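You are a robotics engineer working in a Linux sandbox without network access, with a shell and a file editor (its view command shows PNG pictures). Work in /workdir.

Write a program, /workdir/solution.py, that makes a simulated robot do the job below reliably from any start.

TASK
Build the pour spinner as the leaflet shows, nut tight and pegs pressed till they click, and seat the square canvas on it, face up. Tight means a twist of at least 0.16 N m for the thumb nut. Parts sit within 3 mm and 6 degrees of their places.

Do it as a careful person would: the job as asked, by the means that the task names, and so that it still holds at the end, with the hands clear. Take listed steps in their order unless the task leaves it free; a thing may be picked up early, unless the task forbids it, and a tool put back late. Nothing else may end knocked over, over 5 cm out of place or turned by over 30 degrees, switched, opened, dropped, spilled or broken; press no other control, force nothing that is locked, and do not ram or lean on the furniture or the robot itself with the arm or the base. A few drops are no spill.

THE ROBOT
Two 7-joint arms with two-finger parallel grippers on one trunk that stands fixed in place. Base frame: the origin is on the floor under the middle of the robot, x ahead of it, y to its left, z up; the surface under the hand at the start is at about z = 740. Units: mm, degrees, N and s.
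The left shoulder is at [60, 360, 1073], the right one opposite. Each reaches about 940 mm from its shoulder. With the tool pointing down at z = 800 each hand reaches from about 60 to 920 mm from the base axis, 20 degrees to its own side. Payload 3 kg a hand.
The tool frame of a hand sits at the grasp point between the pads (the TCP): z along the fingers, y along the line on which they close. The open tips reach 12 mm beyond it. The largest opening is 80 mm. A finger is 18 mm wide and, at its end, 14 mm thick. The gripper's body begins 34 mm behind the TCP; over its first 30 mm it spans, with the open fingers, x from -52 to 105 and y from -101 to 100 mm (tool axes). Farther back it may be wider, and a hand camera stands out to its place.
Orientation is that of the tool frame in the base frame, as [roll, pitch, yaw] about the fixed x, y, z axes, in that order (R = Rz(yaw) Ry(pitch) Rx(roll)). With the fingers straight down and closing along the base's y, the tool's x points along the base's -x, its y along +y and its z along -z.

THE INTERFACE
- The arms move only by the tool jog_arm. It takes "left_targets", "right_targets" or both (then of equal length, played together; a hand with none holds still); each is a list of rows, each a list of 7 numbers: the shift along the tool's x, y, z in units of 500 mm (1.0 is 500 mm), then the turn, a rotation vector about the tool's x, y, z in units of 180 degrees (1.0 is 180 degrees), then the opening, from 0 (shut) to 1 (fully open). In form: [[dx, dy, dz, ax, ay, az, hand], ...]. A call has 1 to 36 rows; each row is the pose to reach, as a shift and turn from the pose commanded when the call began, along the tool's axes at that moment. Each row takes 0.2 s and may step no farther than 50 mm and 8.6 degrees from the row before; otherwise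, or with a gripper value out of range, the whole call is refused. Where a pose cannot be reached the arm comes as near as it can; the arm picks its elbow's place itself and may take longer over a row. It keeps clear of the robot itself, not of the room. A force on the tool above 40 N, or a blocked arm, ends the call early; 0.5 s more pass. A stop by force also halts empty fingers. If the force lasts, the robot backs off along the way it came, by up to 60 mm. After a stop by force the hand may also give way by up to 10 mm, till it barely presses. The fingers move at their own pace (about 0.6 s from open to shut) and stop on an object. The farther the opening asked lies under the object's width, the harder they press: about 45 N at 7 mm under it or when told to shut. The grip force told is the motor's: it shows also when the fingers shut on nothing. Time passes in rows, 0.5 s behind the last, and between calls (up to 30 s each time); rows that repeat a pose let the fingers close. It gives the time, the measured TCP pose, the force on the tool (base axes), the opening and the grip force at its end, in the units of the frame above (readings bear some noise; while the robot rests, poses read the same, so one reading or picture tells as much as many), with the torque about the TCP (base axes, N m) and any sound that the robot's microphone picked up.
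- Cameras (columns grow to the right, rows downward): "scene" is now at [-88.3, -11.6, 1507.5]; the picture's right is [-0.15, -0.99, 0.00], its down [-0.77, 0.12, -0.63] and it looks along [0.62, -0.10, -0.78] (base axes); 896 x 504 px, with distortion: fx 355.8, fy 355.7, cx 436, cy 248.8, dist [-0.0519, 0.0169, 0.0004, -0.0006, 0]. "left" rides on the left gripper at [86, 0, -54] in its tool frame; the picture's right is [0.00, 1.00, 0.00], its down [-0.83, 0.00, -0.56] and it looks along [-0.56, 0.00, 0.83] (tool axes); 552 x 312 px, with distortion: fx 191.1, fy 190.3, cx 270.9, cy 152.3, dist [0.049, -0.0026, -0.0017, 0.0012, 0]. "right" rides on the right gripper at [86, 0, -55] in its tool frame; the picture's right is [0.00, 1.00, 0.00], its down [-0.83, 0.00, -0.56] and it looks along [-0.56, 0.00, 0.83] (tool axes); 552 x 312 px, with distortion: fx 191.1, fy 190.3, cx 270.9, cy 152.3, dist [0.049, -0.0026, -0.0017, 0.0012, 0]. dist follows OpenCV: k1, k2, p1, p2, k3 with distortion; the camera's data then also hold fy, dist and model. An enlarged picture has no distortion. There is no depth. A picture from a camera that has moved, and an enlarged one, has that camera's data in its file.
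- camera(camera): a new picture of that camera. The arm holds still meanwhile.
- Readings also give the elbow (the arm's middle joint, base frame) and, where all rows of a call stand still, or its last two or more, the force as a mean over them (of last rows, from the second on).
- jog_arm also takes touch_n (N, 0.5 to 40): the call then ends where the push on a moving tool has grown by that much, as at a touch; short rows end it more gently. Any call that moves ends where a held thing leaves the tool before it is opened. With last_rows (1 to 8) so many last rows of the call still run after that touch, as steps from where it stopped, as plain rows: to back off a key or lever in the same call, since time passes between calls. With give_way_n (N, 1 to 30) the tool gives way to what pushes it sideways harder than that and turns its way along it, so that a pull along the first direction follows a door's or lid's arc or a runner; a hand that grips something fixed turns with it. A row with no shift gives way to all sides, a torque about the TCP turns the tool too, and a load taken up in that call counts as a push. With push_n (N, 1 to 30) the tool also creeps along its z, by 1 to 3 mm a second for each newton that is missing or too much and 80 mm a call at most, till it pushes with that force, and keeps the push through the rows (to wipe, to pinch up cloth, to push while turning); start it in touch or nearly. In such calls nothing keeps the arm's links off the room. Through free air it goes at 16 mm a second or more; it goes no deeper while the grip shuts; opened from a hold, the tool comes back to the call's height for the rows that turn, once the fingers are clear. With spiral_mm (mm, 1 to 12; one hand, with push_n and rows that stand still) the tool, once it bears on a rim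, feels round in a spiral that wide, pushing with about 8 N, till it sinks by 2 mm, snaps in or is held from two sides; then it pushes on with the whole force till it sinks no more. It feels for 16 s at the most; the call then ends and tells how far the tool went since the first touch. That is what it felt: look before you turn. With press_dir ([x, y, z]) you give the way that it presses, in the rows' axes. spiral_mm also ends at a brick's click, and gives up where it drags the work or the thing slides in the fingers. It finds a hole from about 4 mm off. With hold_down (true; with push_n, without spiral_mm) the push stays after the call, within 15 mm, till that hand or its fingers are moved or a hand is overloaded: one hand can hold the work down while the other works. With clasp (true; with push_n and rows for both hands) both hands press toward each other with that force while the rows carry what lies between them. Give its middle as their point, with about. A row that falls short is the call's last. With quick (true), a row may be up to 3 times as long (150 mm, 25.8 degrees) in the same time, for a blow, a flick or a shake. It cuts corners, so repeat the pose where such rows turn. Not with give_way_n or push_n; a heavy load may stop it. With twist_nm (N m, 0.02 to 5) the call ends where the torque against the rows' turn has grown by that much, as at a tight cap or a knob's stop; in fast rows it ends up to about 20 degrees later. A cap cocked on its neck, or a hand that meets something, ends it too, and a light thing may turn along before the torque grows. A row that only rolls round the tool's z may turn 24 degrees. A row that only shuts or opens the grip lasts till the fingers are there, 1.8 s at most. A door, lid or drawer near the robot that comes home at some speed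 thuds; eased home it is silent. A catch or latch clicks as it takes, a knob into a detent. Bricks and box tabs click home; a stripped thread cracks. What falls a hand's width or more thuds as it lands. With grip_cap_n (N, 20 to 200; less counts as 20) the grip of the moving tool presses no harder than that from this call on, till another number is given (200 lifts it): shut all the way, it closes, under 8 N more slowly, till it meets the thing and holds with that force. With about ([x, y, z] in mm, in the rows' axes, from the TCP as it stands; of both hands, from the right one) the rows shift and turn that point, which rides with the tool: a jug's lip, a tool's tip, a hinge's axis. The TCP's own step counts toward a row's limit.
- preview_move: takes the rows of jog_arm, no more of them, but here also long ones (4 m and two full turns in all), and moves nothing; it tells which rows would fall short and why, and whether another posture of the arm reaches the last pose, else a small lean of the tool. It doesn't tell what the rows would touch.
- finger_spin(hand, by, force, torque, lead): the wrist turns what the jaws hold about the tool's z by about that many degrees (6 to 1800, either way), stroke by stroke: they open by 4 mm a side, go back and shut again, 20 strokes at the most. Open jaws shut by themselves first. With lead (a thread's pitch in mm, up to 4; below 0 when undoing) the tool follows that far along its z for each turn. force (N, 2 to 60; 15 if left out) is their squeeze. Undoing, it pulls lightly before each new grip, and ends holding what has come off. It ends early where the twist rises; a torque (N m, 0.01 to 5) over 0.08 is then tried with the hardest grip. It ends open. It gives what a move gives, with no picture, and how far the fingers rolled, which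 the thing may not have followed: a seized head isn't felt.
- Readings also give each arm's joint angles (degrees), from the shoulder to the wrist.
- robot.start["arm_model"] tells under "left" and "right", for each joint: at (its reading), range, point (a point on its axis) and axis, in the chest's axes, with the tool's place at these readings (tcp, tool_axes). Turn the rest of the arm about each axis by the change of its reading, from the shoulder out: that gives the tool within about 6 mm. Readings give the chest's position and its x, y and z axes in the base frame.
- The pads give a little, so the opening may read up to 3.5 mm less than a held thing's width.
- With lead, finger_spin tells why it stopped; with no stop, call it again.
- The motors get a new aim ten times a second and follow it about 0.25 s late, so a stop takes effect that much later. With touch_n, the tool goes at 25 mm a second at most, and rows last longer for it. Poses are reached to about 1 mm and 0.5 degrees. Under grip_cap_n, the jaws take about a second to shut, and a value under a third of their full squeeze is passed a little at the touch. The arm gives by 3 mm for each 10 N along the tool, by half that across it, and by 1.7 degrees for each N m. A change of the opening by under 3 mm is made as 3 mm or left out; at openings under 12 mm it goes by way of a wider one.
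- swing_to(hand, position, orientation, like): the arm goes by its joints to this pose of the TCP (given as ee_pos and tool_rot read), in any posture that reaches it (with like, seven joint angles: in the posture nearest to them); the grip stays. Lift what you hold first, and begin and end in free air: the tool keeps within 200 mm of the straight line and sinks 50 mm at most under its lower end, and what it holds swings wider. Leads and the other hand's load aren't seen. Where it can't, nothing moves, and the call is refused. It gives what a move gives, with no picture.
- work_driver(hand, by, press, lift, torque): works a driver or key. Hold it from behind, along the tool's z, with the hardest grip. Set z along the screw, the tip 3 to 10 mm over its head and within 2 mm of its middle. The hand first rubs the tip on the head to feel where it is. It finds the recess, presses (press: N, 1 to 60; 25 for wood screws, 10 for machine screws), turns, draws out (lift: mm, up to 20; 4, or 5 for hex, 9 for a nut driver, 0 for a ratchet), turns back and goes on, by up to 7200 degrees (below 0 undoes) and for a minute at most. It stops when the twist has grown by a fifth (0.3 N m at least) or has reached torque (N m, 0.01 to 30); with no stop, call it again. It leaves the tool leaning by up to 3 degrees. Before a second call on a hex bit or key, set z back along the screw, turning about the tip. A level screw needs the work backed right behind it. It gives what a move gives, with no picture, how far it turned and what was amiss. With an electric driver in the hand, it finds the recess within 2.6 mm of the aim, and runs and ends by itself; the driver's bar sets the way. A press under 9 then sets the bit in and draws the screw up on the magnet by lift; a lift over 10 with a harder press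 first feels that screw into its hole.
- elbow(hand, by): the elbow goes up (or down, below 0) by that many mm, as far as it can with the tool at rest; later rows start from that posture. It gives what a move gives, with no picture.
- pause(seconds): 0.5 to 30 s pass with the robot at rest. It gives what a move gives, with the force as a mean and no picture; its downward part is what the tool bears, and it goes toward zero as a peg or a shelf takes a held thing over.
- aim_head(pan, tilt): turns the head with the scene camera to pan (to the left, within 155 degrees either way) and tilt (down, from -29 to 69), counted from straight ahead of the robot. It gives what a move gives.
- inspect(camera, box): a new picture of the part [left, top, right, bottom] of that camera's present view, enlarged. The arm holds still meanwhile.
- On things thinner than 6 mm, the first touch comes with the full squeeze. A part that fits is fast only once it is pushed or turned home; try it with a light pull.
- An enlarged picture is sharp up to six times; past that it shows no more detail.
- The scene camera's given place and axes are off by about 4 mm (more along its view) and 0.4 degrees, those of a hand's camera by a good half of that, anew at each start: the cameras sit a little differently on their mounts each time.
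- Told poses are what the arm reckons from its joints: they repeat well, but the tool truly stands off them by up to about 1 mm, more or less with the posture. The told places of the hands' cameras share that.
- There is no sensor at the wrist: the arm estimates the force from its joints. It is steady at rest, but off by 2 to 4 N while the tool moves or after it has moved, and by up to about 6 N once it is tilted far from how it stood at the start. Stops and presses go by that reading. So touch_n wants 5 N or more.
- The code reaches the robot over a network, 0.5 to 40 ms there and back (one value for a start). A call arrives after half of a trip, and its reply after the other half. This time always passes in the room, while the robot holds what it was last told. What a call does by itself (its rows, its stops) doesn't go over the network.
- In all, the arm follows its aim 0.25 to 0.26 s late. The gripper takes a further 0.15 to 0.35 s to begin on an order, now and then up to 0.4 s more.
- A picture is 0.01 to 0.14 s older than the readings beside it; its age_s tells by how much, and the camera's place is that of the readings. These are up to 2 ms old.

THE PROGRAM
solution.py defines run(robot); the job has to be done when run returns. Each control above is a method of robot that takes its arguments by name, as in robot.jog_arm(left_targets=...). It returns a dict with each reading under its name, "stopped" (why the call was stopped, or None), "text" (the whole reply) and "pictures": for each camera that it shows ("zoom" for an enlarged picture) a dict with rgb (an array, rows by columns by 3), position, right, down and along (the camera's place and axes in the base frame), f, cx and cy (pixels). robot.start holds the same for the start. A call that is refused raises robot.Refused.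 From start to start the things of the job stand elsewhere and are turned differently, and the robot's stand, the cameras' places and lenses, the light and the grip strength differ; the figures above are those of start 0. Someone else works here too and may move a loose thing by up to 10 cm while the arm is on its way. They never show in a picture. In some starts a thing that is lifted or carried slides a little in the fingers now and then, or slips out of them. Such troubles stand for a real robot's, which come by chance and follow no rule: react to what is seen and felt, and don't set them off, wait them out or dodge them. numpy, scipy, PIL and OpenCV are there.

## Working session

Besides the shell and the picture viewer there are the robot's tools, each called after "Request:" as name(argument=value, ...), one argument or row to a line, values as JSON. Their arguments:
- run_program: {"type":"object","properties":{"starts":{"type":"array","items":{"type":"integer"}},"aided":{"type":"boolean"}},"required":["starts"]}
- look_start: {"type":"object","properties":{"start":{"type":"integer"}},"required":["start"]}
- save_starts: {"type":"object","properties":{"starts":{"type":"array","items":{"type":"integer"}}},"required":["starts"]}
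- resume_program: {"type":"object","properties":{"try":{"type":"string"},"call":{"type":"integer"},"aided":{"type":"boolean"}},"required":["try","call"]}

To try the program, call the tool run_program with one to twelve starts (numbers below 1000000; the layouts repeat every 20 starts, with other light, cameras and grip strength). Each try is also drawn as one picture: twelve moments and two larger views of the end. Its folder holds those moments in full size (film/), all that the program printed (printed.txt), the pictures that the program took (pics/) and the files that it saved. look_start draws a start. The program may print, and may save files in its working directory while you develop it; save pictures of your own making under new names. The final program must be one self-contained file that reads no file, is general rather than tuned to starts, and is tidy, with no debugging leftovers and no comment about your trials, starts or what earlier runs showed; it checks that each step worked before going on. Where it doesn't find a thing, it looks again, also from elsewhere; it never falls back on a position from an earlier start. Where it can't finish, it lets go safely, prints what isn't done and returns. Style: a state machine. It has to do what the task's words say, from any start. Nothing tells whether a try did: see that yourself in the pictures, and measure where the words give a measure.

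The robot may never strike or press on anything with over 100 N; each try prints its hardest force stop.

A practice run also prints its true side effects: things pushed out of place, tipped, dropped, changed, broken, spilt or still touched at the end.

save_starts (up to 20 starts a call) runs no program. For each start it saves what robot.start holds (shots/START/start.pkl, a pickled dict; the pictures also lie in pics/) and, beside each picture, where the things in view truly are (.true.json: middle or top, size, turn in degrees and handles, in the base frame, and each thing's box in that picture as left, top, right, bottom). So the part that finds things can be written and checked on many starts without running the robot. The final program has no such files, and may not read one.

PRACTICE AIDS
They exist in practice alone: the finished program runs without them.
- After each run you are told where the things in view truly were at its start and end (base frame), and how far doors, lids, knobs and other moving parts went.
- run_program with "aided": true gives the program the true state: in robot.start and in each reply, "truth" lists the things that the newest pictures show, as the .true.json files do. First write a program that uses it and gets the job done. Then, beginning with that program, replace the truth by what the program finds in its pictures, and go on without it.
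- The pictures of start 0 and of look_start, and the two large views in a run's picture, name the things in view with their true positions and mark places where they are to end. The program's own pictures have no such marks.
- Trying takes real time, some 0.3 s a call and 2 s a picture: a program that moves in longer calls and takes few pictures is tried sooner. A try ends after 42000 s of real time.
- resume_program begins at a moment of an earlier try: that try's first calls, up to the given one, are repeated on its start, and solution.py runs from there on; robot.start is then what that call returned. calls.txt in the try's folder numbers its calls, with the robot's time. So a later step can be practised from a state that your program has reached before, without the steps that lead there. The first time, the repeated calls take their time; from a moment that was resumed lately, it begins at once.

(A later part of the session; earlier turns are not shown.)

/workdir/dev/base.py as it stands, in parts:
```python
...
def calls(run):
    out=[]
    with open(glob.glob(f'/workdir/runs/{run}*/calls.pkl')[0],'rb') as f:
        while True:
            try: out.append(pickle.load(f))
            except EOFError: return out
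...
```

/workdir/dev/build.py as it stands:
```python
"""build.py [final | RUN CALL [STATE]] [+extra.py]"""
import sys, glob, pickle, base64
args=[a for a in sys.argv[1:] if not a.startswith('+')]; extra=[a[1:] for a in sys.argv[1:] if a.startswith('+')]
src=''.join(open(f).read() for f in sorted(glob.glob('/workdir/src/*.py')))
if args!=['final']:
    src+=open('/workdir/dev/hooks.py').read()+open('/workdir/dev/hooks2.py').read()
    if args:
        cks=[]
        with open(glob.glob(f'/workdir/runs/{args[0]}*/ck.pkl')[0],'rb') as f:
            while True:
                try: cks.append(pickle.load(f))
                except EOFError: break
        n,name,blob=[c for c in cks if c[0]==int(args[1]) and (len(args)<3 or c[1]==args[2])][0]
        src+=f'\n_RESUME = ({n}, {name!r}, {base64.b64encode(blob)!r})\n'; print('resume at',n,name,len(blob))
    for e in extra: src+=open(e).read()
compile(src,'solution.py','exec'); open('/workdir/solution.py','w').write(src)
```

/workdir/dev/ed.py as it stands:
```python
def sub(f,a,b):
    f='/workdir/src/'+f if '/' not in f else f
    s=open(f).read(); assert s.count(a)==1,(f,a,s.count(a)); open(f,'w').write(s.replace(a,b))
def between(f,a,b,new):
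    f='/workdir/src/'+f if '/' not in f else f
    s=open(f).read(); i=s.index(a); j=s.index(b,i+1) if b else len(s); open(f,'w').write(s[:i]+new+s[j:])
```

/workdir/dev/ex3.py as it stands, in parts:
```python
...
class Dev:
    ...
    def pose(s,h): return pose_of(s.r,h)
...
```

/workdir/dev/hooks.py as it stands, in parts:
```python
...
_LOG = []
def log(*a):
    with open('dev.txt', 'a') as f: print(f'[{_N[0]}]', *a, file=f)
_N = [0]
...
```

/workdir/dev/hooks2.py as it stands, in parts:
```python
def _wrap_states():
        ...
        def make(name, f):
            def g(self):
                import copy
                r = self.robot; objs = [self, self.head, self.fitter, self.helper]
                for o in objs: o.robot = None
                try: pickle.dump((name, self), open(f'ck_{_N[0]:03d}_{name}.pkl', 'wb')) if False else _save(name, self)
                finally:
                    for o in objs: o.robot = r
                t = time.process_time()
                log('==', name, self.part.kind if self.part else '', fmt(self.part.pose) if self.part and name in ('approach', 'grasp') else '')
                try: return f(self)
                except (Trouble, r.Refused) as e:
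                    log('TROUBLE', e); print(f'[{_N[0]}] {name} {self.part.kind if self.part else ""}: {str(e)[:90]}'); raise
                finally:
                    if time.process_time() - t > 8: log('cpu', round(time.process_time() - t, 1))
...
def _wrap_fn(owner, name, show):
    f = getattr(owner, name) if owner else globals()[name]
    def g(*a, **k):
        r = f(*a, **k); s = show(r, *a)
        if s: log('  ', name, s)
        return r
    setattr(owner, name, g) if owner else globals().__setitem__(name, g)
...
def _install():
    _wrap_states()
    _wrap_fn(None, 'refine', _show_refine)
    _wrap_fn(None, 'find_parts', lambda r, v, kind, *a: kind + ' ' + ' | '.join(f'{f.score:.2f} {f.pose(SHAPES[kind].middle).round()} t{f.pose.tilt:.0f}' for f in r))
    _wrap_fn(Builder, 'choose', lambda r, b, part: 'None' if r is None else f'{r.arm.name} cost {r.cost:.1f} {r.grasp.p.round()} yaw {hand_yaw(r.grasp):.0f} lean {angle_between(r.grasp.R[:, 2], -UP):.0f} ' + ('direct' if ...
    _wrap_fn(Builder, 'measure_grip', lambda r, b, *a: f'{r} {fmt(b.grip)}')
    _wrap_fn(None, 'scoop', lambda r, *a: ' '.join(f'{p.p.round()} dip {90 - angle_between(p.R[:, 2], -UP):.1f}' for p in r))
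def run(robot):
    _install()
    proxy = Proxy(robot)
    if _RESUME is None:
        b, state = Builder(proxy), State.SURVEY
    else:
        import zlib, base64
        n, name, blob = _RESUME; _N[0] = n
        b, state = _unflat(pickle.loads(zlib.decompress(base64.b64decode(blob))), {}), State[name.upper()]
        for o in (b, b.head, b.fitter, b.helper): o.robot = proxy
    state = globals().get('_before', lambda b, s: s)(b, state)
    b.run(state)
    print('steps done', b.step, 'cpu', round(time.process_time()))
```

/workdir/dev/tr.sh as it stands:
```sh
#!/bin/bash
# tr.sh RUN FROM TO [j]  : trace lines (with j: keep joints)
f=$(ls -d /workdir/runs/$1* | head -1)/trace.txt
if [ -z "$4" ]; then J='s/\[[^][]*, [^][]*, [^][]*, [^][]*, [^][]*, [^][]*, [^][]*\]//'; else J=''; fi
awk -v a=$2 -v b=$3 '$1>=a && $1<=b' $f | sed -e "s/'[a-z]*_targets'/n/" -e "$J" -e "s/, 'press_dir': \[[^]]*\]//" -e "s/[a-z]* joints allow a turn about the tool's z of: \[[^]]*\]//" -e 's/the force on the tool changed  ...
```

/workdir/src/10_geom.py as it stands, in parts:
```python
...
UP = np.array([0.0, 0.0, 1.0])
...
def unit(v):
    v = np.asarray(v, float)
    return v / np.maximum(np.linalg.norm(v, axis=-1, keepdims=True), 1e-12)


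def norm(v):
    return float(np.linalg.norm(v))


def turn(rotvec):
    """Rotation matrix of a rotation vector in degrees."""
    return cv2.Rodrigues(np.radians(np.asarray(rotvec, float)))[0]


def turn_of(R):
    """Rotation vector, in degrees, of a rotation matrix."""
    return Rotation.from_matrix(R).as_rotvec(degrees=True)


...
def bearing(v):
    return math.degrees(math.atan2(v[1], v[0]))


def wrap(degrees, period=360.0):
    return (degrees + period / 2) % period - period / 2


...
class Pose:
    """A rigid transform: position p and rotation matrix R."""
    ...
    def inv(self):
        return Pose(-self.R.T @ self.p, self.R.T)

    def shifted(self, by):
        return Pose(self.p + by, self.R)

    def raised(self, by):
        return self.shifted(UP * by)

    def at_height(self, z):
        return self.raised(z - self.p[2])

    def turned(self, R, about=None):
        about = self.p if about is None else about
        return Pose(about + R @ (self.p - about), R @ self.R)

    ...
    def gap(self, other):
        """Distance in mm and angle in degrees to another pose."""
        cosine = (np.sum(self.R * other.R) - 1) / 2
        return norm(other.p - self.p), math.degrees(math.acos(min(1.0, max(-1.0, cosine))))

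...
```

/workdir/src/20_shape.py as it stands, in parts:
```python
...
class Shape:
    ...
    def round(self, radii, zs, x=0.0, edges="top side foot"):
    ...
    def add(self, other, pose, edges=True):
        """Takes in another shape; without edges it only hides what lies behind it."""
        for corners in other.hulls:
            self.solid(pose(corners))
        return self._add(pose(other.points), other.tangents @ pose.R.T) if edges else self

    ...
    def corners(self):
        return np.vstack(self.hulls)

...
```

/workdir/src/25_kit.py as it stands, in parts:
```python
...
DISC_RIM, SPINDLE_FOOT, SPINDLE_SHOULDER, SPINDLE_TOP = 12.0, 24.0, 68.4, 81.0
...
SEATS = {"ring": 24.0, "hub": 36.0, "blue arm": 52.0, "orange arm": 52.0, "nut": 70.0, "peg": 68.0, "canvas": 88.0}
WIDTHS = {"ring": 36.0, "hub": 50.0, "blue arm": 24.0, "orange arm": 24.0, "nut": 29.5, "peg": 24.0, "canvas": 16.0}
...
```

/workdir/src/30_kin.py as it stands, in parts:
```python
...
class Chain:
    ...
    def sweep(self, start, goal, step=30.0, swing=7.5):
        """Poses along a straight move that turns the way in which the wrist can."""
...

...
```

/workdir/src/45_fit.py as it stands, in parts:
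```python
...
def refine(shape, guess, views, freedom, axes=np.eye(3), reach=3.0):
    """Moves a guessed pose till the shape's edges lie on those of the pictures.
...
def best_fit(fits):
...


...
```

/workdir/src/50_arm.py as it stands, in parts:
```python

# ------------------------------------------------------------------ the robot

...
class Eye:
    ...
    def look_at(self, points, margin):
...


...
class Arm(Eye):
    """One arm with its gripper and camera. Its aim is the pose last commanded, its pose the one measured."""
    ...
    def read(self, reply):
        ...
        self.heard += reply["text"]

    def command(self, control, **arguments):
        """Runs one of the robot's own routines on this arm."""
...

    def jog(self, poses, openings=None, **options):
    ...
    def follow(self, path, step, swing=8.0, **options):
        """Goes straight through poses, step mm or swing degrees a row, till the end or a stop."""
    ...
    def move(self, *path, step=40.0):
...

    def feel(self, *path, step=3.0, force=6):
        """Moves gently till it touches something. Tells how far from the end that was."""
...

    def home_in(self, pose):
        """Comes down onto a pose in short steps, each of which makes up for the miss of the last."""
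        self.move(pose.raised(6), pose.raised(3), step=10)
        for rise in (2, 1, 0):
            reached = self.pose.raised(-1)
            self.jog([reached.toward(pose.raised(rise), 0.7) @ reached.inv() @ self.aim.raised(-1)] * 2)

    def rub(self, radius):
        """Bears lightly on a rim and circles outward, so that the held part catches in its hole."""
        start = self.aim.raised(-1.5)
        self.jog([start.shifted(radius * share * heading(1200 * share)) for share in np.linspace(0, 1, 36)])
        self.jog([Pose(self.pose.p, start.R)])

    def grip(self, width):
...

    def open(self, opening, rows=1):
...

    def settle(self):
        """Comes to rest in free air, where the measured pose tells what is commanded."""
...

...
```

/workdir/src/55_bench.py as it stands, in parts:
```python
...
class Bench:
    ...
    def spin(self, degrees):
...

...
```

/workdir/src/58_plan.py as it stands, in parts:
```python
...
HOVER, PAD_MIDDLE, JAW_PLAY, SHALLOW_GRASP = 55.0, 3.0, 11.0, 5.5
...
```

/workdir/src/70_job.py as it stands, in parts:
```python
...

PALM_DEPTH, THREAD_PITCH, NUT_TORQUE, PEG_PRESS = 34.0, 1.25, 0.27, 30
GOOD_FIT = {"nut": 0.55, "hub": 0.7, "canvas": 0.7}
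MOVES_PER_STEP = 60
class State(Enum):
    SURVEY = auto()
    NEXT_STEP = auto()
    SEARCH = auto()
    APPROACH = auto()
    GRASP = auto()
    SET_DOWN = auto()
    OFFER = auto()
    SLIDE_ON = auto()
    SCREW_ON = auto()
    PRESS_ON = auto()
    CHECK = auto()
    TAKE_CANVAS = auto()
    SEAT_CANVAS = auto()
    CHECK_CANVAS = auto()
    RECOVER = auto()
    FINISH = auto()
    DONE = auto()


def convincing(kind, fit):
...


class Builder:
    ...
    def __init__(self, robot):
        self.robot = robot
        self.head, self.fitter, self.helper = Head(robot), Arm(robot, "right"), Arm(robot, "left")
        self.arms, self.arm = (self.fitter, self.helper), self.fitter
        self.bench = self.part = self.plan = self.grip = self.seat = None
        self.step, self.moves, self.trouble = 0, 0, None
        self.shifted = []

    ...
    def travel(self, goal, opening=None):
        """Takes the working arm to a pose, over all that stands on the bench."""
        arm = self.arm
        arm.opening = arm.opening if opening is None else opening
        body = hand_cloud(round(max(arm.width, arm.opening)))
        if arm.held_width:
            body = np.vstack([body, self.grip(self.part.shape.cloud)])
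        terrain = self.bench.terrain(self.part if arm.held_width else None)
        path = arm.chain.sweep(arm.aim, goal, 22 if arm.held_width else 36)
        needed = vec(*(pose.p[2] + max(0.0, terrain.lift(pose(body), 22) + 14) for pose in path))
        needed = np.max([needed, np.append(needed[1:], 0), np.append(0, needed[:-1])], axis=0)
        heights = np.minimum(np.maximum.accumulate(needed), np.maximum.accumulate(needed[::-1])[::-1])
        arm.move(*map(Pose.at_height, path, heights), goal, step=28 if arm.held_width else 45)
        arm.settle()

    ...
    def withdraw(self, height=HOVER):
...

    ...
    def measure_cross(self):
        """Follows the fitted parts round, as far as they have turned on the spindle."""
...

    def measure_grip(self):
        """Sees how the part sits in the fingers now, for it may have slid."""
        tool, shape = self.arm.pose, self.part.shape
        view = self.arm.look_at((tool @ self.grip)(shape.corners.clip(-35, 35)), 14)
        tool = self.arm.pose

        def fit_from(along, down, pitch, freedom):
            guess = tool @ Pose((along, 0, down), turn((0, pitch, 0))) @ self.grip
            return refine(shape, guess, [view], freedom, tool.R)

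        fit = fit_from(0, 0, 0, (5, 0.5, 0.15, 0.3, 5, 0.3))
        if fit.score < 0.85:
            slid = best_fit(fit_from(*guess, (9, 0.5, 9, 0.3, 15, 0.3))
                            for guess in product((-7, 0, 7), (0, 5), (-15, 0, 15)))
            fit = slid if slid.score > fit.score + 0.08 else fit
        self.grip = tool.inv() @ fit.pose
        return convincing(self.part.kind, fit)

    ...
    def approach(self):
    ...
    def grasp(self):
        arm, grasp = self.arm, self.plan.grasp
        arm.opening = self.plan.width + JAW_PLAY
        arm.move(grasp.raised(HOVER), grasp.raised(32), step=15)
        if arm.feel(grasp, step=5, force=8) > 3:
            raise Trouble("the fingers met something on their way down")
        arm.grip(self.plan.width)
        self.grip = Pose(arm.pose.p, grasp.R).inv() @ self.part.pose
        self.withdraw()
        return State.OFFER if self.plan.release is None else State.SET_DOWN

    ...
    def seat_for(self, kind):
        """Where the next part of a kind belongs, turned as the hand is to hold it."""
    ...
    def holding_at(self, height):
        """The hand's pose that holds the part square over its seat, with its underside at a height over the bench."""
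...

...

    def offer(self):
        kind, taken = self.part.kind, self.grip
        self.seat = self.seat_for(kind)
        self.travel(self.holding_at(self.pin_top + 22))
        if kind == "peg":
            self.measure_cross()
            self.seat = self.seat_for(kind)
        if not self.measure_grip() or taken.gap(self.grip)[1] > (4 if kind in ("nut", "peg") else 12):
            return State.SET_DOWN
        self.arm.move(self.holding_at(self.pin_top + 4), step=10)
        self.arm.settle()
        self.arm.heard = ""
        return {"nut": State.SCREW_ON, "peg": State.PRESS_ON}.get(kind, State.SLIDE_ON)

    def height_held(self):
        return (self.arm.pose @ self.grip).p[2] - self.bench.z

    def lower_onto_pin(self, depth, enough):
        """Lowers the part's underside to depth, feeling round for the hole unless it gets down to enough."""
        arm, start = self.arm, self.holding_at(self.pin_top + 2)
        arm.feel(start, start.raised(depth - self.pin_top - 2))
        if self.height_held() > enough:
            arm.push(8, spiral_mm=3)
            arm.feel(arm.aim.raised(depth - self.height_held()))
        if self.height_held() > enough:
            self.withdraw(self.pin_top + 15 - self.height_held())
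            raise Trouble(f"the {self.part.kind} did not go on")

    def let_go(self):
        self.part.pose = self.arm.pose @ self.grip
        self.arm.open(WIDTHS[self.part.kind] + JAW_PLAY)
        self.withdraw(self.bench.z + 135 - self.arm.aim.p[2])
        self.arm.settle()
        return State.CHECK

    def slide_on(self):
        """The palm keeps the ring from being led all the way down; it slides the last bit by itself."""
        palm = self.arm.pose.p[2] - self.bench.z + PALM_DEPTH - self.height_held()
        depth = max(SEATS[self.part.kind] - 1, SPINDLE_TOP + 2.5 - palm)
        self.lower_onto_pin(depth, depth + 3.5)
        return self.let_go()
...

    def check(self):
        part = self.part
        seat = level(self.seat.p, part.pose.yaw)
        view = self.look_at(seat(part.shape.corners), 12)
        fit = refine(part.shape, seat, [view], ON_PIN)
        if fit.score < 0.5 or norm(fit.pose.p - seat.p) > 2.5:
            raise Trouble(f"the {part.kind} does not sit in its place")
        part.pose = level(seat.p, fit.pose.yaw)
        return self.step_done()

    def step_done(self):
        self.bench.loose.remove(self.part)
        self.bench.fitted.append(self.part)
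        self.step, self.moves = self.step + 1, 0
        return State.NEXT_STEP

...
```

```bash
cd /workdir; cat > dev/a5.py <<'EOF'
exec(open('/workdir/dev/base.py').read())
C=calls('015'); prev=None
def P(r): return Pose(r['right_ee_pos'],Rotation.from_euler('xyz',r['right_tool_rot'],degrees=True).as_matrix())
k=0
for n,(name,kw,r) in enumerate(C):
    if 'right_ee_pos' not in r:
        if name=='inspect': k=5; print()
        continue
    if k>0 and name=='jog_arm' and n<60:
        k-=1; row=np.array(kw['right_targets'][-1]); d=prev.inv()@P(r)
        print(n,'cmd',(row[:3]*500).round(1),(row[3:6]*180).round(1),'got',d.p.round(1),turn_of(d.R).round(1),(np.array(r['right_joint angles'])-q).round(1))
    prev=P(r); q=np.array(r['right_joint angles'])
EOF
python3 dev/a5.py
```

```text
6 cmd [ 0.2 -0.2 18.3] [-0.1  0.   0.3] got [ 0.8 -0.3 18.6] [-0.4  0.2  0.5] [ 0.7  1.8 -1.3 -0.4 -0.6 -1.2  0.6]
7 cmd [-0.3  0.   0.9] [ 0.2 -0.1 -0.1] got [-0.6 -0.6  1.1] [ 0.4 -0.4 -0. ] [ 0.2  0.  -0.3  0.2 -0.5 -0.6  0.3]
8 cmd [0.1 0.4 0.8] [-0.1  0.1 -0.1] got [0.5 0.8 0.1] [-0.   0.1 -0. ] [ 0.  -0.1  0.   0.2  0.  -0.1  0.1]
9 cmd [-0.3 -0.1  1.4] [-0.1  0.1 -0.1] got [-0.6  0.1  1.8] [-0.4  0.2 -0.5] [ 0.   0.5  0.2 -0.4  0.2  0.4 -0.8]
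10 cmd [-0.   0.  30.9] [0. 0. 0.] got [-0.1  0.2 22.4] [0.  0.1 0. ] [ 1.2  2.1 -1.7 -0.7 -1.  -1.7  0.6]

19 cmd [-1.   0.4 18. ] [-0.1  0.2 -0.2] got [-0.9  0.9 18.5] [0. 0. 0.] [ 1.1  1.8 -1.4 -0.4 -1.1 -1.5  0.7]
20 cmd [-0.  -0.2  0.6] [-0.1  0.2 -0.2] got [0.  0.1 0.5] [-0.1  0.7 -0.6] [ 0.2  0.3  0.1 -0.6  0.2  1.  -0.7]
21 cmd [-0.  -0.3  1. ] [-0.  -0.3  0.2] got [-0.4  0.1  0.6] [-0.  -0.1  0.1] [ 0.   0.1 -0.1  0.  -0.1 -0.1  0. ]
22 cmd [ 0.2 -0.3  1.2] [-0.  -0.2  0.1] got [ 0.9 -0.8  1.4] [-0.3 -0.4  0.5] [-0.4 -0.1  0.   0.5  0.2 -0.8  0.3]
23 cmd [ 0.2 -0.  30.8] [0. 0. 0.] got [ 0.1  0.3 30. ] [0.4 0.  0. ] [ 0.8  3.5 -0.9 -0.9 -3.4 -1.8  2. ]

29 cmd [ 2.4 -0.7 18.1] [0.2 0.1 0.5] got [ 3.2 -1.5 18. ] [0.3 0.4 0.5] [ 0.8  1.3 -1.5  0.2 -1.1 -1.4  1. ]
30 cmd [-0.4  0.4  1.1] [-0.  -0.2  0.1] got [-1.   0.7  1. ] [ 0.  -0.1  0. ] [ 0.2  0.2 -0.1 -0.2  0.   0.   0.1]
31 cmd [ 0.3 -0.1  1.1] [-0.  -0.1  0.1] got [0.6 0.4 1.2] [ 0.2 -0.3  0.4] [ 0.1 -0.2 -0.2  0.5 -0.3 -0.7  0.7]
32 cmd [-0.1 -0.4  1. ] [-0.1  0.1 -0.2] got [ 0.3 -0.7  1.3] [-0.  -0.  -0.5] [-0.1  0.1 -0.1  0.  -0.1 -0.2 -0.5]
33 cmd [ 0.1 -0.1 30.5] [0. 0. 0.] got [-0.7 -0.2 22.6] [0. 0. 0.] [ 1.3  2.3 -1.7 -0.7 -1.2 -1.8  0.5]

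42 cmd [-1.   0.8 18. ] [-0.1  0.1 -0.1] got [-1.6  0.6 18.2] [-0.4  0.2  0. ] [ 1.   2.1 -1.1 -0.8 -0.6 -1.   0.2]
43 cmd [ 0.5 -0.   0.8] [ 0.2  0.  -0. ] got [ 1.1 -0.5  0.3] [0. 0. 0.] [-0.1  0.   0.   0.1  0.  -0.1  0. ]
44 cmd [-0.3  0.3  1.3] [ 0.2  0.  -0. ] got [-0.1  0.1  1.2] [ 0.7  0.1 -0. ] [ 0.5 -0.1 -0.5  0.1 -0.6 -0.2  0.6]
45 cmd [-0.2  0.2  1.2] [-0.3 -0.1 -0. ] got [-0.3  1.3  1.4] [-0.4  0.2 -0. ] [ 0.   0.3  0.1 -0.3  0.3  0.3 -0.2]
46 cmd [ 0.   0.1 31.1] [0. 0. 0.] got [-0.5 -0.7 21.6] [ 0.   0.1 -0.1] [ 1.2  2.1 -1.5 -0.6 -1.1 -1.5  0.4]

55 cmd [-1.4 -1.7 18. ] [ 0.1  0.  -0.3] got [-1.3 -1.9 17.9] [ 0.4 -0.4 -0. ] [ 1.   1.7 -1.5 -0.2 -1.4 -2.   0.8]
56 cmd [-0.2  0.2  1. ] [-0.1  0.3 -0.2] got [-0.4  0.   1.4] [-0.2  0.7 -0.5] [ 0.3  0.5  0.  -0.8  0.1  1.  -0.7]
57 cmd [0.1 0.2 0.7] [-0.  -0.2  0.1] got [-0.1 -0.1 -0.1] [ 0.1 -0.  -0. ] [0. 0. 0. 0. 0. 0. 0.]
58 cmd [0.1 0.2 1.5] [-0.1 -0.2  0.1] got [0.5 0.9 1.6] [-0.3 -0.5 -0. ] [-0.3  0.   0.1  0.5  0.  -0.9  0. ]
59 cmd [ 0.1 -0.1 31. ] [0. 0. 0.] got [-0.3  0.  14.2] [0.  0.1 0. ] [ 0.9  1.5 -1.1 -0.5 -0.7 -0.9  0.4]
```

```bash
cd /workdir
python3 - <<'EOF'
exec(open('dev/ed.py').read())
between('50_arm.py','    def home_in(self','    def rub(self','''    def home_in(self, pose, point, tolerance):
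        """Comes straight down onto a pose. The joints stick, so a miss at a point of the tool takes a new approach."""
        aim = pose
        self.move(aim.raised(6), step=10)
        for _ in range(4):
            self.jog([aim.raised(rise) for rise in (6, 6, 5, 4, 3, 2, 1, 0, 0)])
            miss = (pose(point) - self.pose(point)) * (1, 1, 0)
            if norm(miss) < tolerance:
                break
            aim = aim.shifted(0.8 * miss)

''')
between('70_job.py','    def measure_grip(self','    # ------','''    def measure_grip(self, view):
        """Sees how the part sits in the fingers now, for it may have slid. Tells whether it shows clearly."""
        tool = self.arm.pose

        def fit_from(along, down, pitch, freedom):
            guess = tool @ Pose((along, 0, down), turn((0, pitch, 0))) @ self.grip
            return refine(self.part.shape, guess, [view], freedom, tool.R)

        fit = fit_from(0, 0, 0, (5, 0.5, 0.05, 0.05, 0.05, 0.3))
        if fit.score < 0.85:
            slid = best_fit(fit_from(*guess, (9, 0.5, 9, 0.3, 15, 0.3))
                            for guess in product((-7, 0, 7), (0, 5), (-15, 0, 15)))
            fit = slid if slid.score > fit.score + 0.08 else fit
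        self.grip = tool.inv() @ fit.pose
        view.cover.add(self.part.shape, fit.pose, edges=False)
        return convincing(self.part.kind, fit)

    def measure_pin(self, view):
        """Moves the seat onto the spindle or stud as it shows beside the held part."""
        carriers = [thing for thing in self.bench.fitted if thing.kind.endswith("arm") and self.part.kind == "peg"]
        carrier = min(carriers or [self.bench.base], key=lambda thing: abs(thing.pose.inv()(self.seat.p)[1]))
        for thing in self.bench.fitted:
            if thing is not carrier:
                view.cover.add(thing.shape, thing.pose, edges=False)
        fit = refine(carrier.shape, carrier.pose, [view], (2, 2, 0.02, 0.02, 0.02, 0.02), reach=2)
        if fit.score > 0.6:
            self.seat = fit.pose @ carrier.pose.inv() @ self.seat

''')
between('70_job.py','    def offer(self','    def check(self','''    def offer(self):
        kind, taken = self.part.kind, self.grip
        if kind in ("blue arm", "orange arm", "peg"):
            self.seat = self.seat_for(kind)
            self.travel(self.holding_at(self.pin_top + 22) @ Pose((0, 45 * (kind == "blue arm"), 0)))
            self.measure_cross()
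        self.seat = self.seat_for(kind)
        self.travel(self.holding_at(self.pin_top + 22))
        held = (self.arm.pose @ self.grip)(self.part.shape.corners.clip(-35, 35))
        view = self.arm.look_at(np.vstack([held, self.seat.at_height(self.bench.z + SPINDLE_SHOULDER).p]), 14)
        if not self.measure_grip(view) or taken.gap(self.grip)[1] > (4 if kind in ("nut", "peg") else 12):
            return State.SET_DOWN
        if kind in ("nut", "peg"):
            self.measure_pin(view)
        return State.INSERT

    def height_held(self):
        return (self.arm.pose @ self.grip).p[2] - self.bench.z

    def lower_to(self, height):
        """Lowers the held part till its underside is at a height or it meets something."""
        self.arm.feel(self.arm.aim.raised(height - self.height_held()), step=2.5)

    def insert(self):
        """Leads the part onto its pin. The palm keeps the ring from being led home; it slides the last bit."""
        arm, kind = self.arm, self.part.kind
        depth = max(SEATS[kind] - 1, SPINDLE_TOP + 2.5 - PALM_DEPTH - self.grip.p[2])
        entered = ENTERED.get(kind, depth + 3.5)
        aside = Pose((AIM_SPREAD[self.misses % len(AIM_SPREAD)], 0, 0))
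        arm.home_in(self.holding_at(self.pin_top + 1.2) @ aside, self.grip.p, 0.2 if kind in ENTERED else 0.45)
        arm.heard = ""
        self.lower_to(depth)
        for radius in (2.5, 2.5, 3.5, 2.5) * (kind != "peg"):
            if self.height_held() > entered:
                arm.rub(radius)
                self.lower_to(depth)
        if self.height_held() > entered:
            self.misses += 1
            arm.move(arm.aim.raised(self.pin_top + 8 - self.height_held()), step=4)
            arm.settle()
            return State.OFFER
        return {"nut": State.SCREW_DOWN, "peg": State.PRESS_HOME}.get(kind, State.LET_GO)

    def screw_down(self):
        arm = self.arm
        start, arm.held_width = arm.pose, None
        for _ in range(5):
            arm.command("finger_spin", by=1800, force=15, torque=NUT_TORQUE, lead=THREAD_PITCH)
            arm.opening = round(arm.width)
            if arm.stopped:
                break
            arm.move(*arm.chain.sweep(arm.aim, start.at_height(arm.aim.p[2])))
        return State.LET_GO

    def press_home(self):
        """The cross tips a little under the push, and the hand leans with it."""
        arm, axis, start = self.arm, self.bench.base.pose.p, self.arm.aim
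        lean = turn(2.0 * unit(np.cross(UP, self.seat.p - axis)))
        arm.jog([start.turned(lean, self.seat.p).raised(-3)] * 2)
        for _ in range(12):
            if "snap" not in arm.heard and norm(arm.force) < PEG_PRESS and not arm.stopped:
                arm.jog([arm.aim.raised(-depth) for depth in (1, 2, 2.5)])
        snapped = "snap" in arm.heard
        arm.follow([start], 3)
        if not snapped:
            arm.move(start.raised(20), step=4)
            return State.OFFER
        drift = wrap(bearing(self.seat.p - axis) - 45, 90)
        self.seat = self.seat.turned(turn(-drift * UP), axis)
        arm.follow([self.holding_at(SEATS["peg"])], 2)
        self.bench.spin(-drift)
        return State.LET_GO

    def let_go(self):
        self.part.pose = self.arm.pose @ self.grip
        self.arm.open(WIDTHS[self.part.kind] + JAW_PLAY)
        self.withdraw(self.bench.z + 135 - self.arm.aim.p[2])
        self.arm.settle()
        return State.CHECK

''')
sub('70_job.py','''    SLIDE_ON = auto()
    SCREW_ON = auto()
    PRESS_ON = auto()
''','''    INSERT = auto()
    SCREW_DOWN = auto()
    PRESS_HOME = auto()
    LET_GO = auto()
''')
sub('70_job.py','''GOOD_FIT = {"nut": 0.55, "hub": 0.7, "canvas": 0.7}''','''ENTERED = {"nut": 79.0, "peg": 70.3}
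AIM_SPREAD = (0, 0, -0.4, 0.4, 0, -0.8, 0.8)
GOOD_FIT = {"hub": 0.7, "canvas": 0.7}''')
sub('70_job.py','0.27, 30','0.27, 33')
sub('70_job.py','self.step, self.moves, self.trouble = 0, 0, None','self.step, self.moves, self.misses, self.trouble = 0, 0, 0, None')
sub('70_job.py','self.step, self.moves = self.step + 1, 0','self.step, self.moves, self.misses = self.step + 1, 0, 0')
sub('70_job.py','''        self.withdraw()
        return State.SEARCH''','''        self.arm.settle()
        self.withdraw(max(0.0, self.bench.z + 135 - self.arm.aim.p[2]))
        return State.SEARCH''')
sub('70_job.py','''        arm.move(*map(Pose.at_height, path, heights), goal, step=28 if arm.held_width else 45)
''','''        arm.move(*map(Pose.at_height, path, heights), goal, step=28 if arm.held_width else 45)
''')
sub('/workdir/dev/hooks2.py',"""log('TROUBLE', e); print(f'[{_N[0]}] {name} {self.part.kind if self.part else ""}: {str(e)[:90]}'); raise""","""log('TROUBLE', e); _LOG.append(e)
                    if len(_LOG) < 7: print(f'[{_N[0]}] {name} {self.part.kind if self.part else ""}: {str(e)[:70]}')
                    if len(_LOG) > 12: self.moves = 999
                    raise""")
sub('/workdir/dev/hooks2.py',"""    _wrap_fn(None, 'scoop',""","""    _wrap_fn(Builder, 'lower_to', lambda r, b, *a: f'{b.height_held():.1f} off {((b.arm.pose @ b.grip).p - b.seat.p)[:2] @ b.arm.pose.R[:2, :2]}')
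    _wrap_fn(Arm, 'home_in', lambda r, arm, pose, point, tol: f'miss {(arm.pose(point) - pose(point)) @ pose.R}')
    _wrap_fn(None, 'scoop',""")
sub('/workdir/dev/hooks2.py',"""        for o in (b, b.head""","""        b.__dict__.setdefault('misses', 0)
        for o in (b, b.head""")
EOF
python3 dev/build.py 012_start4 175
```

```text
resume at 175 next_step 674738
```

Request:
resume_program(
  try="012_start4",
  call=175,
  aided=true,
)

```text
start 4: the program ran to its end; ended at 677 s after 188 calls; force stops 0; side effects: none; picture: runs/016_start4/film.png
truly, at the start (base frame, mm): thrust ring middle [442.0, 115.0, 746.0], turned 33.0 degrees; slotted hub middle [359.0, -206.0, 754.0], turned -105.0 degrees; blue spinner arm middle [632.0, 27.0, 753.0], turned -5.0 degrees; orange spinner arm middle [622.0, 101.0, 753.0], turned -2.0 degrees; square canvas middle [686.0, -299.0, 783.0], turned -95.0 degrees; thumb nut middle [716.0, 155.0, 747.0], turned 29.0 degrees; canvas peg middle [539.0, -130.0, 752.0], turned -29.0 degrees; canvas peg middle [413.0, -64.0, 752.0], turned -69.0 degrees; canvas peg middle [555.0, -220.0, 752.0], turned 72.0 degrees; canvas peg middle [521.0, -49.0, 752.0], turned -16.0 degrees; long whisk middle [685.0, 233.0, 841.0], turned -90.0 degrees; battery cap middle [560.0, 235.0, 752.0], turned -90.0 degrees; canvas rest middle [686.0, -299.0, 757.0], turned -95.0 degrees; green mixing beaker middle [560.0, 320.0, 779.0], turned -90.0 degrees; whisk holder middle [685.0, 280.0, 814.0], turned -90.0 degrees; red-tipped battery middle [685.0, 285.0, 771.0], turned -90.0 degrees
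truly, at the end (base frame, mm): thrust ring middle [660.0, -90.0, 770.0], turned 65.0 degrees; blue spinner arm middle [660.0, -90.0, 805.0], turned 135.0 degrees; orange spinner arm middle [660.0, -90.0, 805.0], turned 45.0 degrees; square canvas middle [661.0, -89.0, 837.0], turned -90.0 degrees; thumb nut middle [660.0, -90.0, 817.0], turned 146.0 degrees; canvas peg middle [722.0, -28.0, 823.0], turned -27.0 degrees; canvas peg middle [598.0, -28.0, 823.0], turned -50.0 degrees; canvas peg middle [598.0, -152.0, 824.0], turned 40.0 degrees; canvas peg middle [722.0, -152.0, 823.0], turned 134.0 degrees; mixer arm middle [535.0, 634.0, 750.0], turned -90.0 degrees; green mixing beaker middle [560.0, 320.0, 779.0], turned -90.0 degrees; mixer stand base middle [645.0, 475.0, 764.0], turned -90.0 degrees; battery cap middle [560.0, 235.0, 752.0], turned -90.0 degrees
steps done 10 cpu 17
```

```bash
cd /workdir; grep -v -e choose -e next_step -e "== grasp" -e "== let_go" -e "fit_from" runs/016_start4/dev.txt | cut -c1-150; python3 - <<'EOF'
exec(open('/workdir/dev/base.py').read())
C=calls('016')
for name,kw,r in C[::-1]:
    if 'truth' in r and name=='inspect':
        for t in r['truth']:
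            if any(k in t['name'] for k in ('peg','square')): print(t['name'],t['centre'],t['tilt'],t['foot_top_z'])
        break
EOF
```

```text
[175] == approach peg [383.73  72.76 740.73] rv[  0.    0.  139.8]
[178]    find_parts peg 0.95 [386.  72. 755.] t0
[182] == offer peg 
[185]    refine measure_cross  s=0.88 at [660.4 -90.5 740.3] d=[ 0.16 -0.28 -0.43] r=[-0.2 -0.2 -0. ]
[188]    measure_grip True [-0.02 -0.06 14.48] rv[  46.6 -173.9   -0. ]
[188]    refine measure_pin orange arm s=0.94 at [659.6 -90.5 792.7] d=[-0.63 -0.24 -0.  ] r=[-0.  0.  0.]
[188] == insert peg 
[193]    home_in miss [0.09 0.4  0.1 ]
[194]    lower_to 69.7 off [-0.71 -0.39]
[194] == press_home peg 
[205] == check peg 
[206]    refine check peg s=0.98 at [722.  -27.9 808.3] d=[-0.35  0.19 -0.45] r=[ 0.1 -0.2  0. ]
[206] == approach peg [412.13 -75.02 752.73] rv[-83.3  59.   83.3]
[209]    find_parts peg 0.98 [414. -63. 753.] t90
[213] == set_down peg 
[218] == approach peg [446.28  15.07 740.73] rv[  0.    0.  100.1]
[221]    find_parts peg 0.97 [445.  17. 755.] t0
[225] == offer peg 
[228]    refine measure_cross  s=0.77 at [660.  -91.1 741. ] d=[-0.19 -0.86  0.24] r=[-0.3 -0.3  0.6]
[231]    measure_grip True [-0.69 -0.05 14.02] rv[ 142.8 -109.6   -0. ]
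[231]    refine measure_pin blue arm s=0.92 at [660.  -91.2 792.7] d=[-0.26 -0.99 -0.  ] r=[-0. -0.  0.]
[231] == insert peg 
[235]    home_in miss [-0.07  0.12 -0.26]
[236]    lower_to 68.4 off [-1.14 -1.53]
[236] == press_home peg 
[247] == check peg 
[248]    refine check peg s=0.95 at [598.3 -27.9 808.8] d=[0.34 0.14 0.11] r=[ 0.1  0.2 -0. ]
[248] == approach peg [ 516.88 -226.64  753.12] rv[ 96.8  46.4 -96.6]
[251]    find_parts peg 0.98 [ 509. -240.  753.] t90
[255] == set_down peg 
[260] == approach peg [448.25  22.22 740.73] rv[  -0.   -0. -120.]
[263]    find_parts peg 0.96 [448.  25. 755.] t0
[267] == offer peg 
[270]    refine measure_cross  s=0.86 at [660.4 -90.4 741. ] d=[ 0.23 -0.2   0.26] r=[ 0.2  0.1 -0.1]
[273]    measure_grip True [-0.25 -0.05 13.88] rv[  90.  -155.9   -0. ]
[273]    refine measure_pin orange arm s=0.93 at [660.6 -90.7 792.7] d=[ 0.41 -0.53  0.  ] r=[-0.  0. -0.]
[273] == insert peg 
[278]    home_in miss [ 0.63 -0.21 -0.3 ]
[279]    lower_to 69.9 off [ 0.13 -0.42]
[279] == press_home peg 
[289] == check peg 
[290]    refine check peg s=0.83 at [ 597.1 -152.5  810.5] d=[-0.5   0.39  1.78] r=[-0.1  0.2 -0. ]
[290] == approach peg [511.16 -46.64 752.73] rv[ 12.7  89.3 -12.7]
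[293]    find_parts peg 0.94 [521. -50. 753.] t90
[293] == approach peg [534.46 -53.69 752.72] rv[-118.6   16.9  118.6]
[296]    find_parts peg 0.97 [520. -49. 753.] t90
[300] == set_down peg 
[305] == approach peg [422.77  41.89 740.73] rv[  0.   0. 180.]
[308]    find_parts peg 0.95 [422.  41. 755.] t0
[312] == offer peg 
[316]    refine measure_cross  s=0.86 at [660.3 -90.2 740.8] d=[0.11 0.04 0.1 ] r=[-0.  -0.  -0.4]
[319]    measure_grip True [-0.1  -0.01 13.99] rv[  -0. -180.   -0.]
[319]    refine measure_pin blue arm s=0.92 at [659.8 -89.8 792.7] d=[-0.4   0.36  0.  ] r=[-0. -0. -0.]
[319] == insert peg 
[321]    home_in miss [ 0.11 -0.07  0.02]
[322]    lower_to 68.8 off [ 0.56 -0.36]
[322] == press_home peg 
[332] == check peg 
[333]    refine check peg s=0.96 at [ 722.7 -152.6  809.8] d=[ 0.27 -0.15  1.07] r=[-0.4 -0.3  0. ]
[333] == take_canvas canvas 
[337]    refine measure_cross  s=0.73 at [660.6 -90.3 740.3] d=[ 0.37 -0.14 -0.41] r=[-0.1 -0.4  0.1]
[340]    refine measure_canvas canvas s=1.00 at [ 685.3 -299.7  775.7] d=[0.46 0.46 0.06] r=[-0. -0.  0.]
[340]    scoop [ 669. -387.  800.] dip 36.5 [ 672. -355.  800.] dip 36.5 [ 671. -368.  825.] dip 20.0
[343]    refine take_canvas  s=0.62 at [657.6 -91.1 740.7] d=[-2.59 -0.85  0.01] r=[ 0.  -0.  -0.5]
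[348] == seat_canvas canvas 
[348]    scoop [ 651. -189.  861.] dip 18.5 [ 651. -157.  861.] dip 18.5 [ 651. -165.  865.] dip 10.5
[352]    refine seat_canvas canvas s=0.59 at [660.7 -87.2 864.9] d=[-0.06  1.63 -0.33] r=[-0.1 -0.2 -0.5]
[358] == check_canvas canvas 
[361]    refine measure_canvas canvas s=1.00 at [660.4 -89.7 829.6] d=[0.15 0.54 0.85] r=[-0.2 -0.1 -0.2]
[361] == finish canvas 
square canvas [661.0, -89.0, 837.0] 0 [829.0, 846.0]
canvas peg [722.0, -28.0, 823.0] 0 [809.0, 838.0]
canvas peg [598.0, -28.0, 823.0] 0 [809.0, 838.0]
canvas peg [598.0, -152.0, 824.0] 1 [809.0, 838.0]
canvas peg [722.0, -152.0, 823.0] 0 [809.0, 838.0]
```

View /workdir/runs/016_start4/film.png

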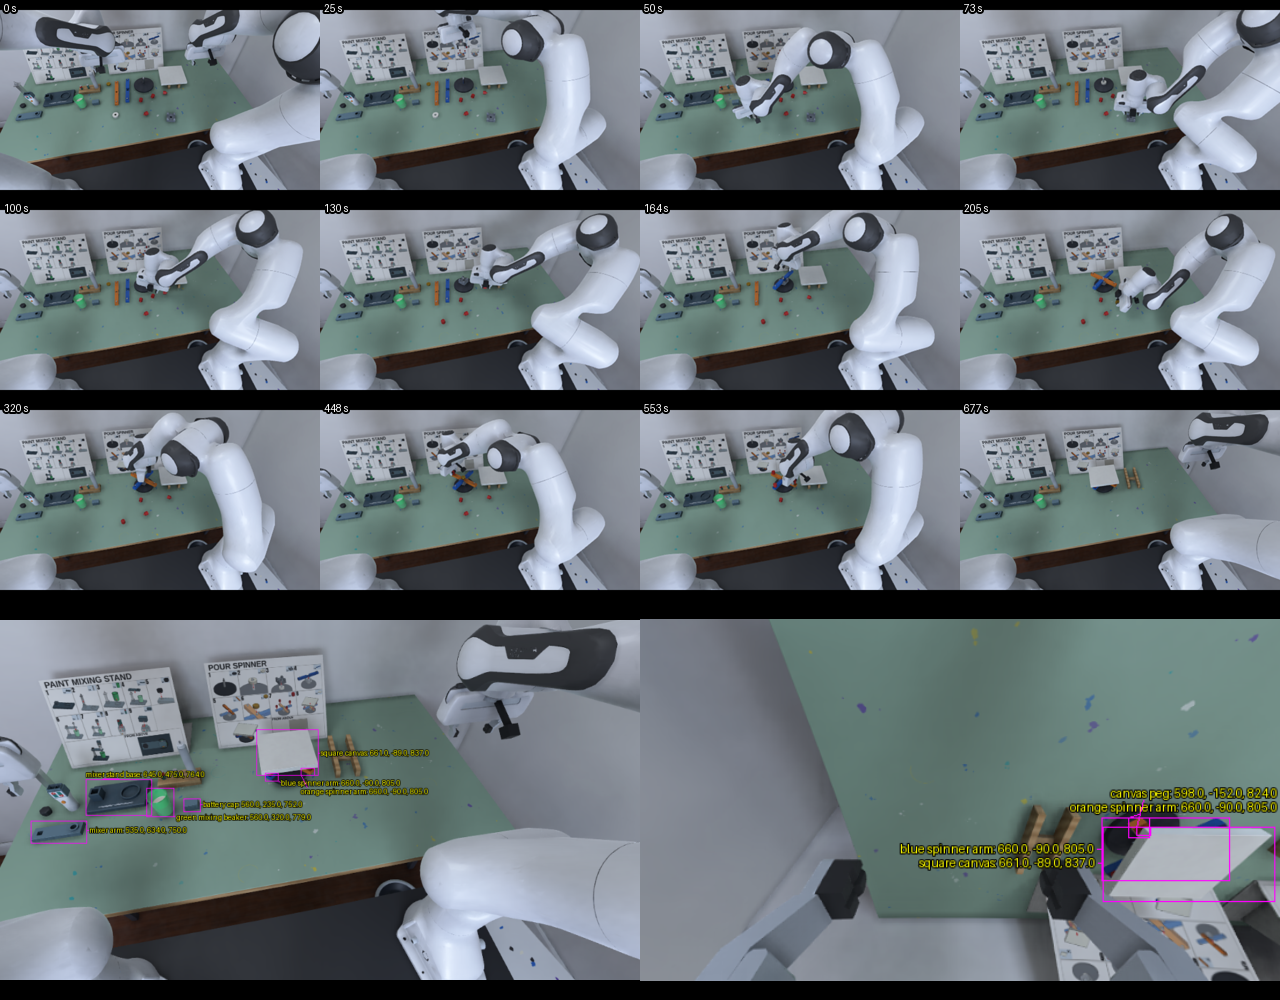

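```bash
cd /workdir && dev/tr.sh 016 274 289; echo; dev/tr.sh 016 322 330; grep -c "heard: snap" runs/016_start4/trace.txt; grep heard runs/016_start4/trace.txt | awk '{print $1,$NF}' | tr '\n' ';'; echo; dev/tr.sh 016 341 363
```

```text
274 548.7 jog r {n: 2} [597.1,-152.7,839.6] [-180.0,0.0,-135.4] [0.3,-0.7,0.2] 23.8 34.5 
275 551.0 jog r {n: 9} [597.5,-152.4,833.9] [-180.0,0.0,-135.4] [0.6,-1.3,0.6] 23.8 35.0 
276 553.3 jog r {n: 9} [597.3,-152.6,833.6] [-180.0,0.0,-135.4] [-0.1,-1.1,1.9] 23.8 34.5 
277 555.6 jog r {n: 9} [597.0,-153.2,833.9] [-180.0,0.0,-135.4] [0.5,-3.1,1.7] 23.8 34.9 
278 557.9 jog r {n: 9} [596.8,-153.3,834.1] [-180.0,0.0,-135.4] [-2.2,-2.8,0.1] 23.8 34.9 
279 559.6 jog r {n: 5,touch_n: 6} [597.3,-153.1,824.5] [-180.0,0.0,-135.4] [1.0,-1.3,0.1] 23.8 34.6 | stopped in row 5 (right hand): TOUCH
280 560.6 jog r {n: 2} [596.9,-153.5,823.3] [-179.9,2.1,-135.5] [-0.5,-1.3,4.3] 23.8 35.2 
281 561.7 jog r {n: 3} [597.0,-153.7,822.4] [-179.9,2.1,-135.5] [1.0,-2.8,6.4] 23.8 35.3 
282 562.8 jog r {n: 3} [596.9,-153.6,821.1] [-179.9,2.1,-135.5] [-0.6,-2.3,10.4] 23.8 34.9 
283 563.9 jog r {n: 3} [597.3,-153.8,819.9] [-179.9,2.1,-135.5] [-2.4,-3.4,12.9] 23.8 35.3 
284 565.0 jog r {n: 3} [597.5,-153.9,817.2] [-179.9,2.2,-135.5] [-1.8,-6.0,12.9] 23.8 35.1 | heard: snap
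285 566.6 jog r {n: 5} [597.7,-152.8,824.4] [179.9,-0.3,-135.3] [-0.4,0.7,-0.8] 23.8 35.3 
286 568.0 jog r {n: 1} [596.9,-152.5,822.6] [-180.0,-0.1,-135.4] [3.0,2.6,0.2] 23.8 34.9 
287 569.0 jog r {n: 1} [596.5,-152.7,821.9] [180.0,-0.1,-135.3] [0.1,-0.6,-1.6] 35.0 0.1 
288 570.1 jog r {n: 3} [596.3,-153.2,874.7] [-180.0,0.0,-135.4] [0.8,0.1,-2.0] 35.0 0.1 
289 571.1 pause r {seconds: 0.5} [596.2,-153.0,874.3] [-180.0,-0.1,-135.4] [0.8,0.2,-2.0] 35.0 0.1 

322 618.4 jog r {n: 5,touch_n: 6} [722.1,-153.5,823.5] [-179.8,-0.4,-45.6] [1.3,-4.3,4.8] 24.1 35.2 
323 619.3 jog r {n: 2} [722.5,-153.6,821.4] [-179.9,1.7,-45.7] [2.0,-4.0,6.3] 24.1 35.1 
324 620.4 jog r {n: 3} [723.3,-153.0,820.5] [-179.8,1.7,-45.7] [0.9,-3.0,9.9] 24.1 34.9 
325 621.6 jog r {n: 3} [723.5,-152.7,819.6] [-179.7,1.7,-45.6] [-0.3,-2.0,11.7] 24.1 34.4 
326 622.7 jog r {n: 3} [723.9,-152.2,818.6] [-179.6,1.7,-45.6] [-0.3,-1.8,13.5] 24.1 34.7 
327 623.8 jog r {n: 3} [723.8,-152.5,815.5] [-179.7,1.9,-45.6] [-1.8,-3.2,12.1] 24.1 35.4 | heard: snap
328 625.3 jog r {n: 5} [721.4,-153.1,821.2] [-180.0,0.0,-45.8] [0.3,-1.6,0.1] 24.1 35.2 
329 626.0 jog r {n: 1} [722.4,-152.3,822.6] [-180.0,0.0,-44.8] [-1.3,-1.8,-0.1] 24.1 34.8 
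330 627.2 jog r {n: 1} [722.4,-152.4,822.5] [-180.0,0.0,-44.8] [-1.2,-2.0,-0.5] 35.0 0.0 
4
200 snap;242 snap;284 snap;327 snap;
341 642.0 jog r {n: 10} [668.6,-387.1,829.9] [126.6,0.1,175.1] [-3.5,1.1,0.7] 79.6 0.1 
342 643.0 pause r {seconds: 0.5} [668.5,-386.6,829.9] [126.7,0.0,175.2] [-2.8,0.4,-0.5] 79.6 0.1 
343 None inspect r {camera: scene,box: [327,151,476,235]} 
344 646.5 jog r {n: 13,touch_n: 10} [671.5,-355.1,800.3] [126.2,0.0,175.2] [-5.0,0.0,-0.2] 79.6 0.1 
345 648.9 jog r {n: 9,touch_n: 12} [670.2,-367.9,825.3] [109.8,-0.2,175.3] [-3.6,1.1,0.0] 79.6 0.1 
346 651.2 jog r {n: 8} [670.1,-368.0,825.0] [109.8,-0.2,175.2] [-3.6,1.1,0.3] 18.0 0.4 
347 652.1 jog r {n: 1} [670.3,-367.9,824.5] [109.9,-0.2,175.3] [-3.7,-0.4,0.7] 16.0 35.0 
348 653.0 jog r {n: 2} [670.4,-367.9,855.4] [110.0,-0.2,175.2] [-3.6,1.5,-0.7] 16.0 35.0 
349 656.2 jog r {n: 13} [652.1,-164.9,887.4] [100.5,0.2,-179.8] [-7.6,1.5,0.5] 16.0 35.1 
350 657.2 pause r {seconds: 0.5} [652.0,-165.1,887.5] [100.5,0.2,-179.8] [-7.5,1.4,0.6] 16.0 35.2 
351 None camera r {camera: right} 
352 None inspect r {camera: scene,box: [314,125,487,222]} 
353 658.3 jog r {n: 2} [651.2,-167.5,877.9] [100.1,-0.2,-179.5] [-6.4,1.7,0.8] 16.0 34.8 
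354 659.3 pause r {seconds: 0.5} [651.2,-167.5,877.7] [100.3,-0.3,-179.5] [-7.0,1.7,2.6] 16.0 35.2 
355 661.4 jog r {n: 8,touch_n: 5} [652.2,-166.8,864.7] [100.3,-0.3,-179.5] [-4.7,1.9,0.2] 16.0 35.4 
356 664.4 jog r {n: 10} [652.3,-167.1,865.1] [100.3,-0.2,-179.5] [-5.2,1.2,1.4] 79.6 0.0 
357 667.3 jog r {n: 12,touch_n: 10} [651.4,-188.6,860.6] [108.4,0.0,-180.0] [-4.7,1.0,1.1] 79.6 0.0 
358 668.2 jog r {n: 2} [651.3,-188.8,900.7] [108.5,-0.1,-180.0] [-7.0,2.0,1.8] 79.6 0.1 
359 671.1 jog r {n: 12} [635.6,-90.6,966.6] [-179.8,-14.9,-180.0] [0.2,-1.1,0.0] 79.6 0.1 
360 672.2 pause r {seconds: 0.5} [635.7,-91.1,966.6] [-179.9,-14.9,-180.0] [0.3,-1.1,0.0] 79.6 0.0 
361 None inspect r {camera: right,box: [107,68,435,253]} 
362 676.1 jog r {n: 16} [389.4,-504.1,1072.9] [180.0,-0.4,179.9] [-1.9,-1.3,-1.0] 79.6 0.1 
363 677.2 pause r {seconds: 0.5} [389.6,-503.9,1072.9] [180.0,-0.4,-180.0] [-1.8,-1.4,-1.0] 79.6 0.1 
```

```bash
cd /workdir && python3 - <<'EOF'
exec(open('dev/ed.py').read())
between('70_job.py','''        for _ in range(12):
            if "snap" not in''','''        arm.follow([start], 3)''','''        for _ in range(12):
            snapped = "snap" in arm.heard
            arm.jog([arm.aim.raised(-depth) for depth in (1, 2, 2.5 + 1.5 * snapped)])
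            if snapped or arm.stopped or norm(arm.force) > PEG_PRESS:
                break
        snapped = "snap" in arm.heard
''')
EOF
python3 dev/build.py
```

```text
(no output)
```

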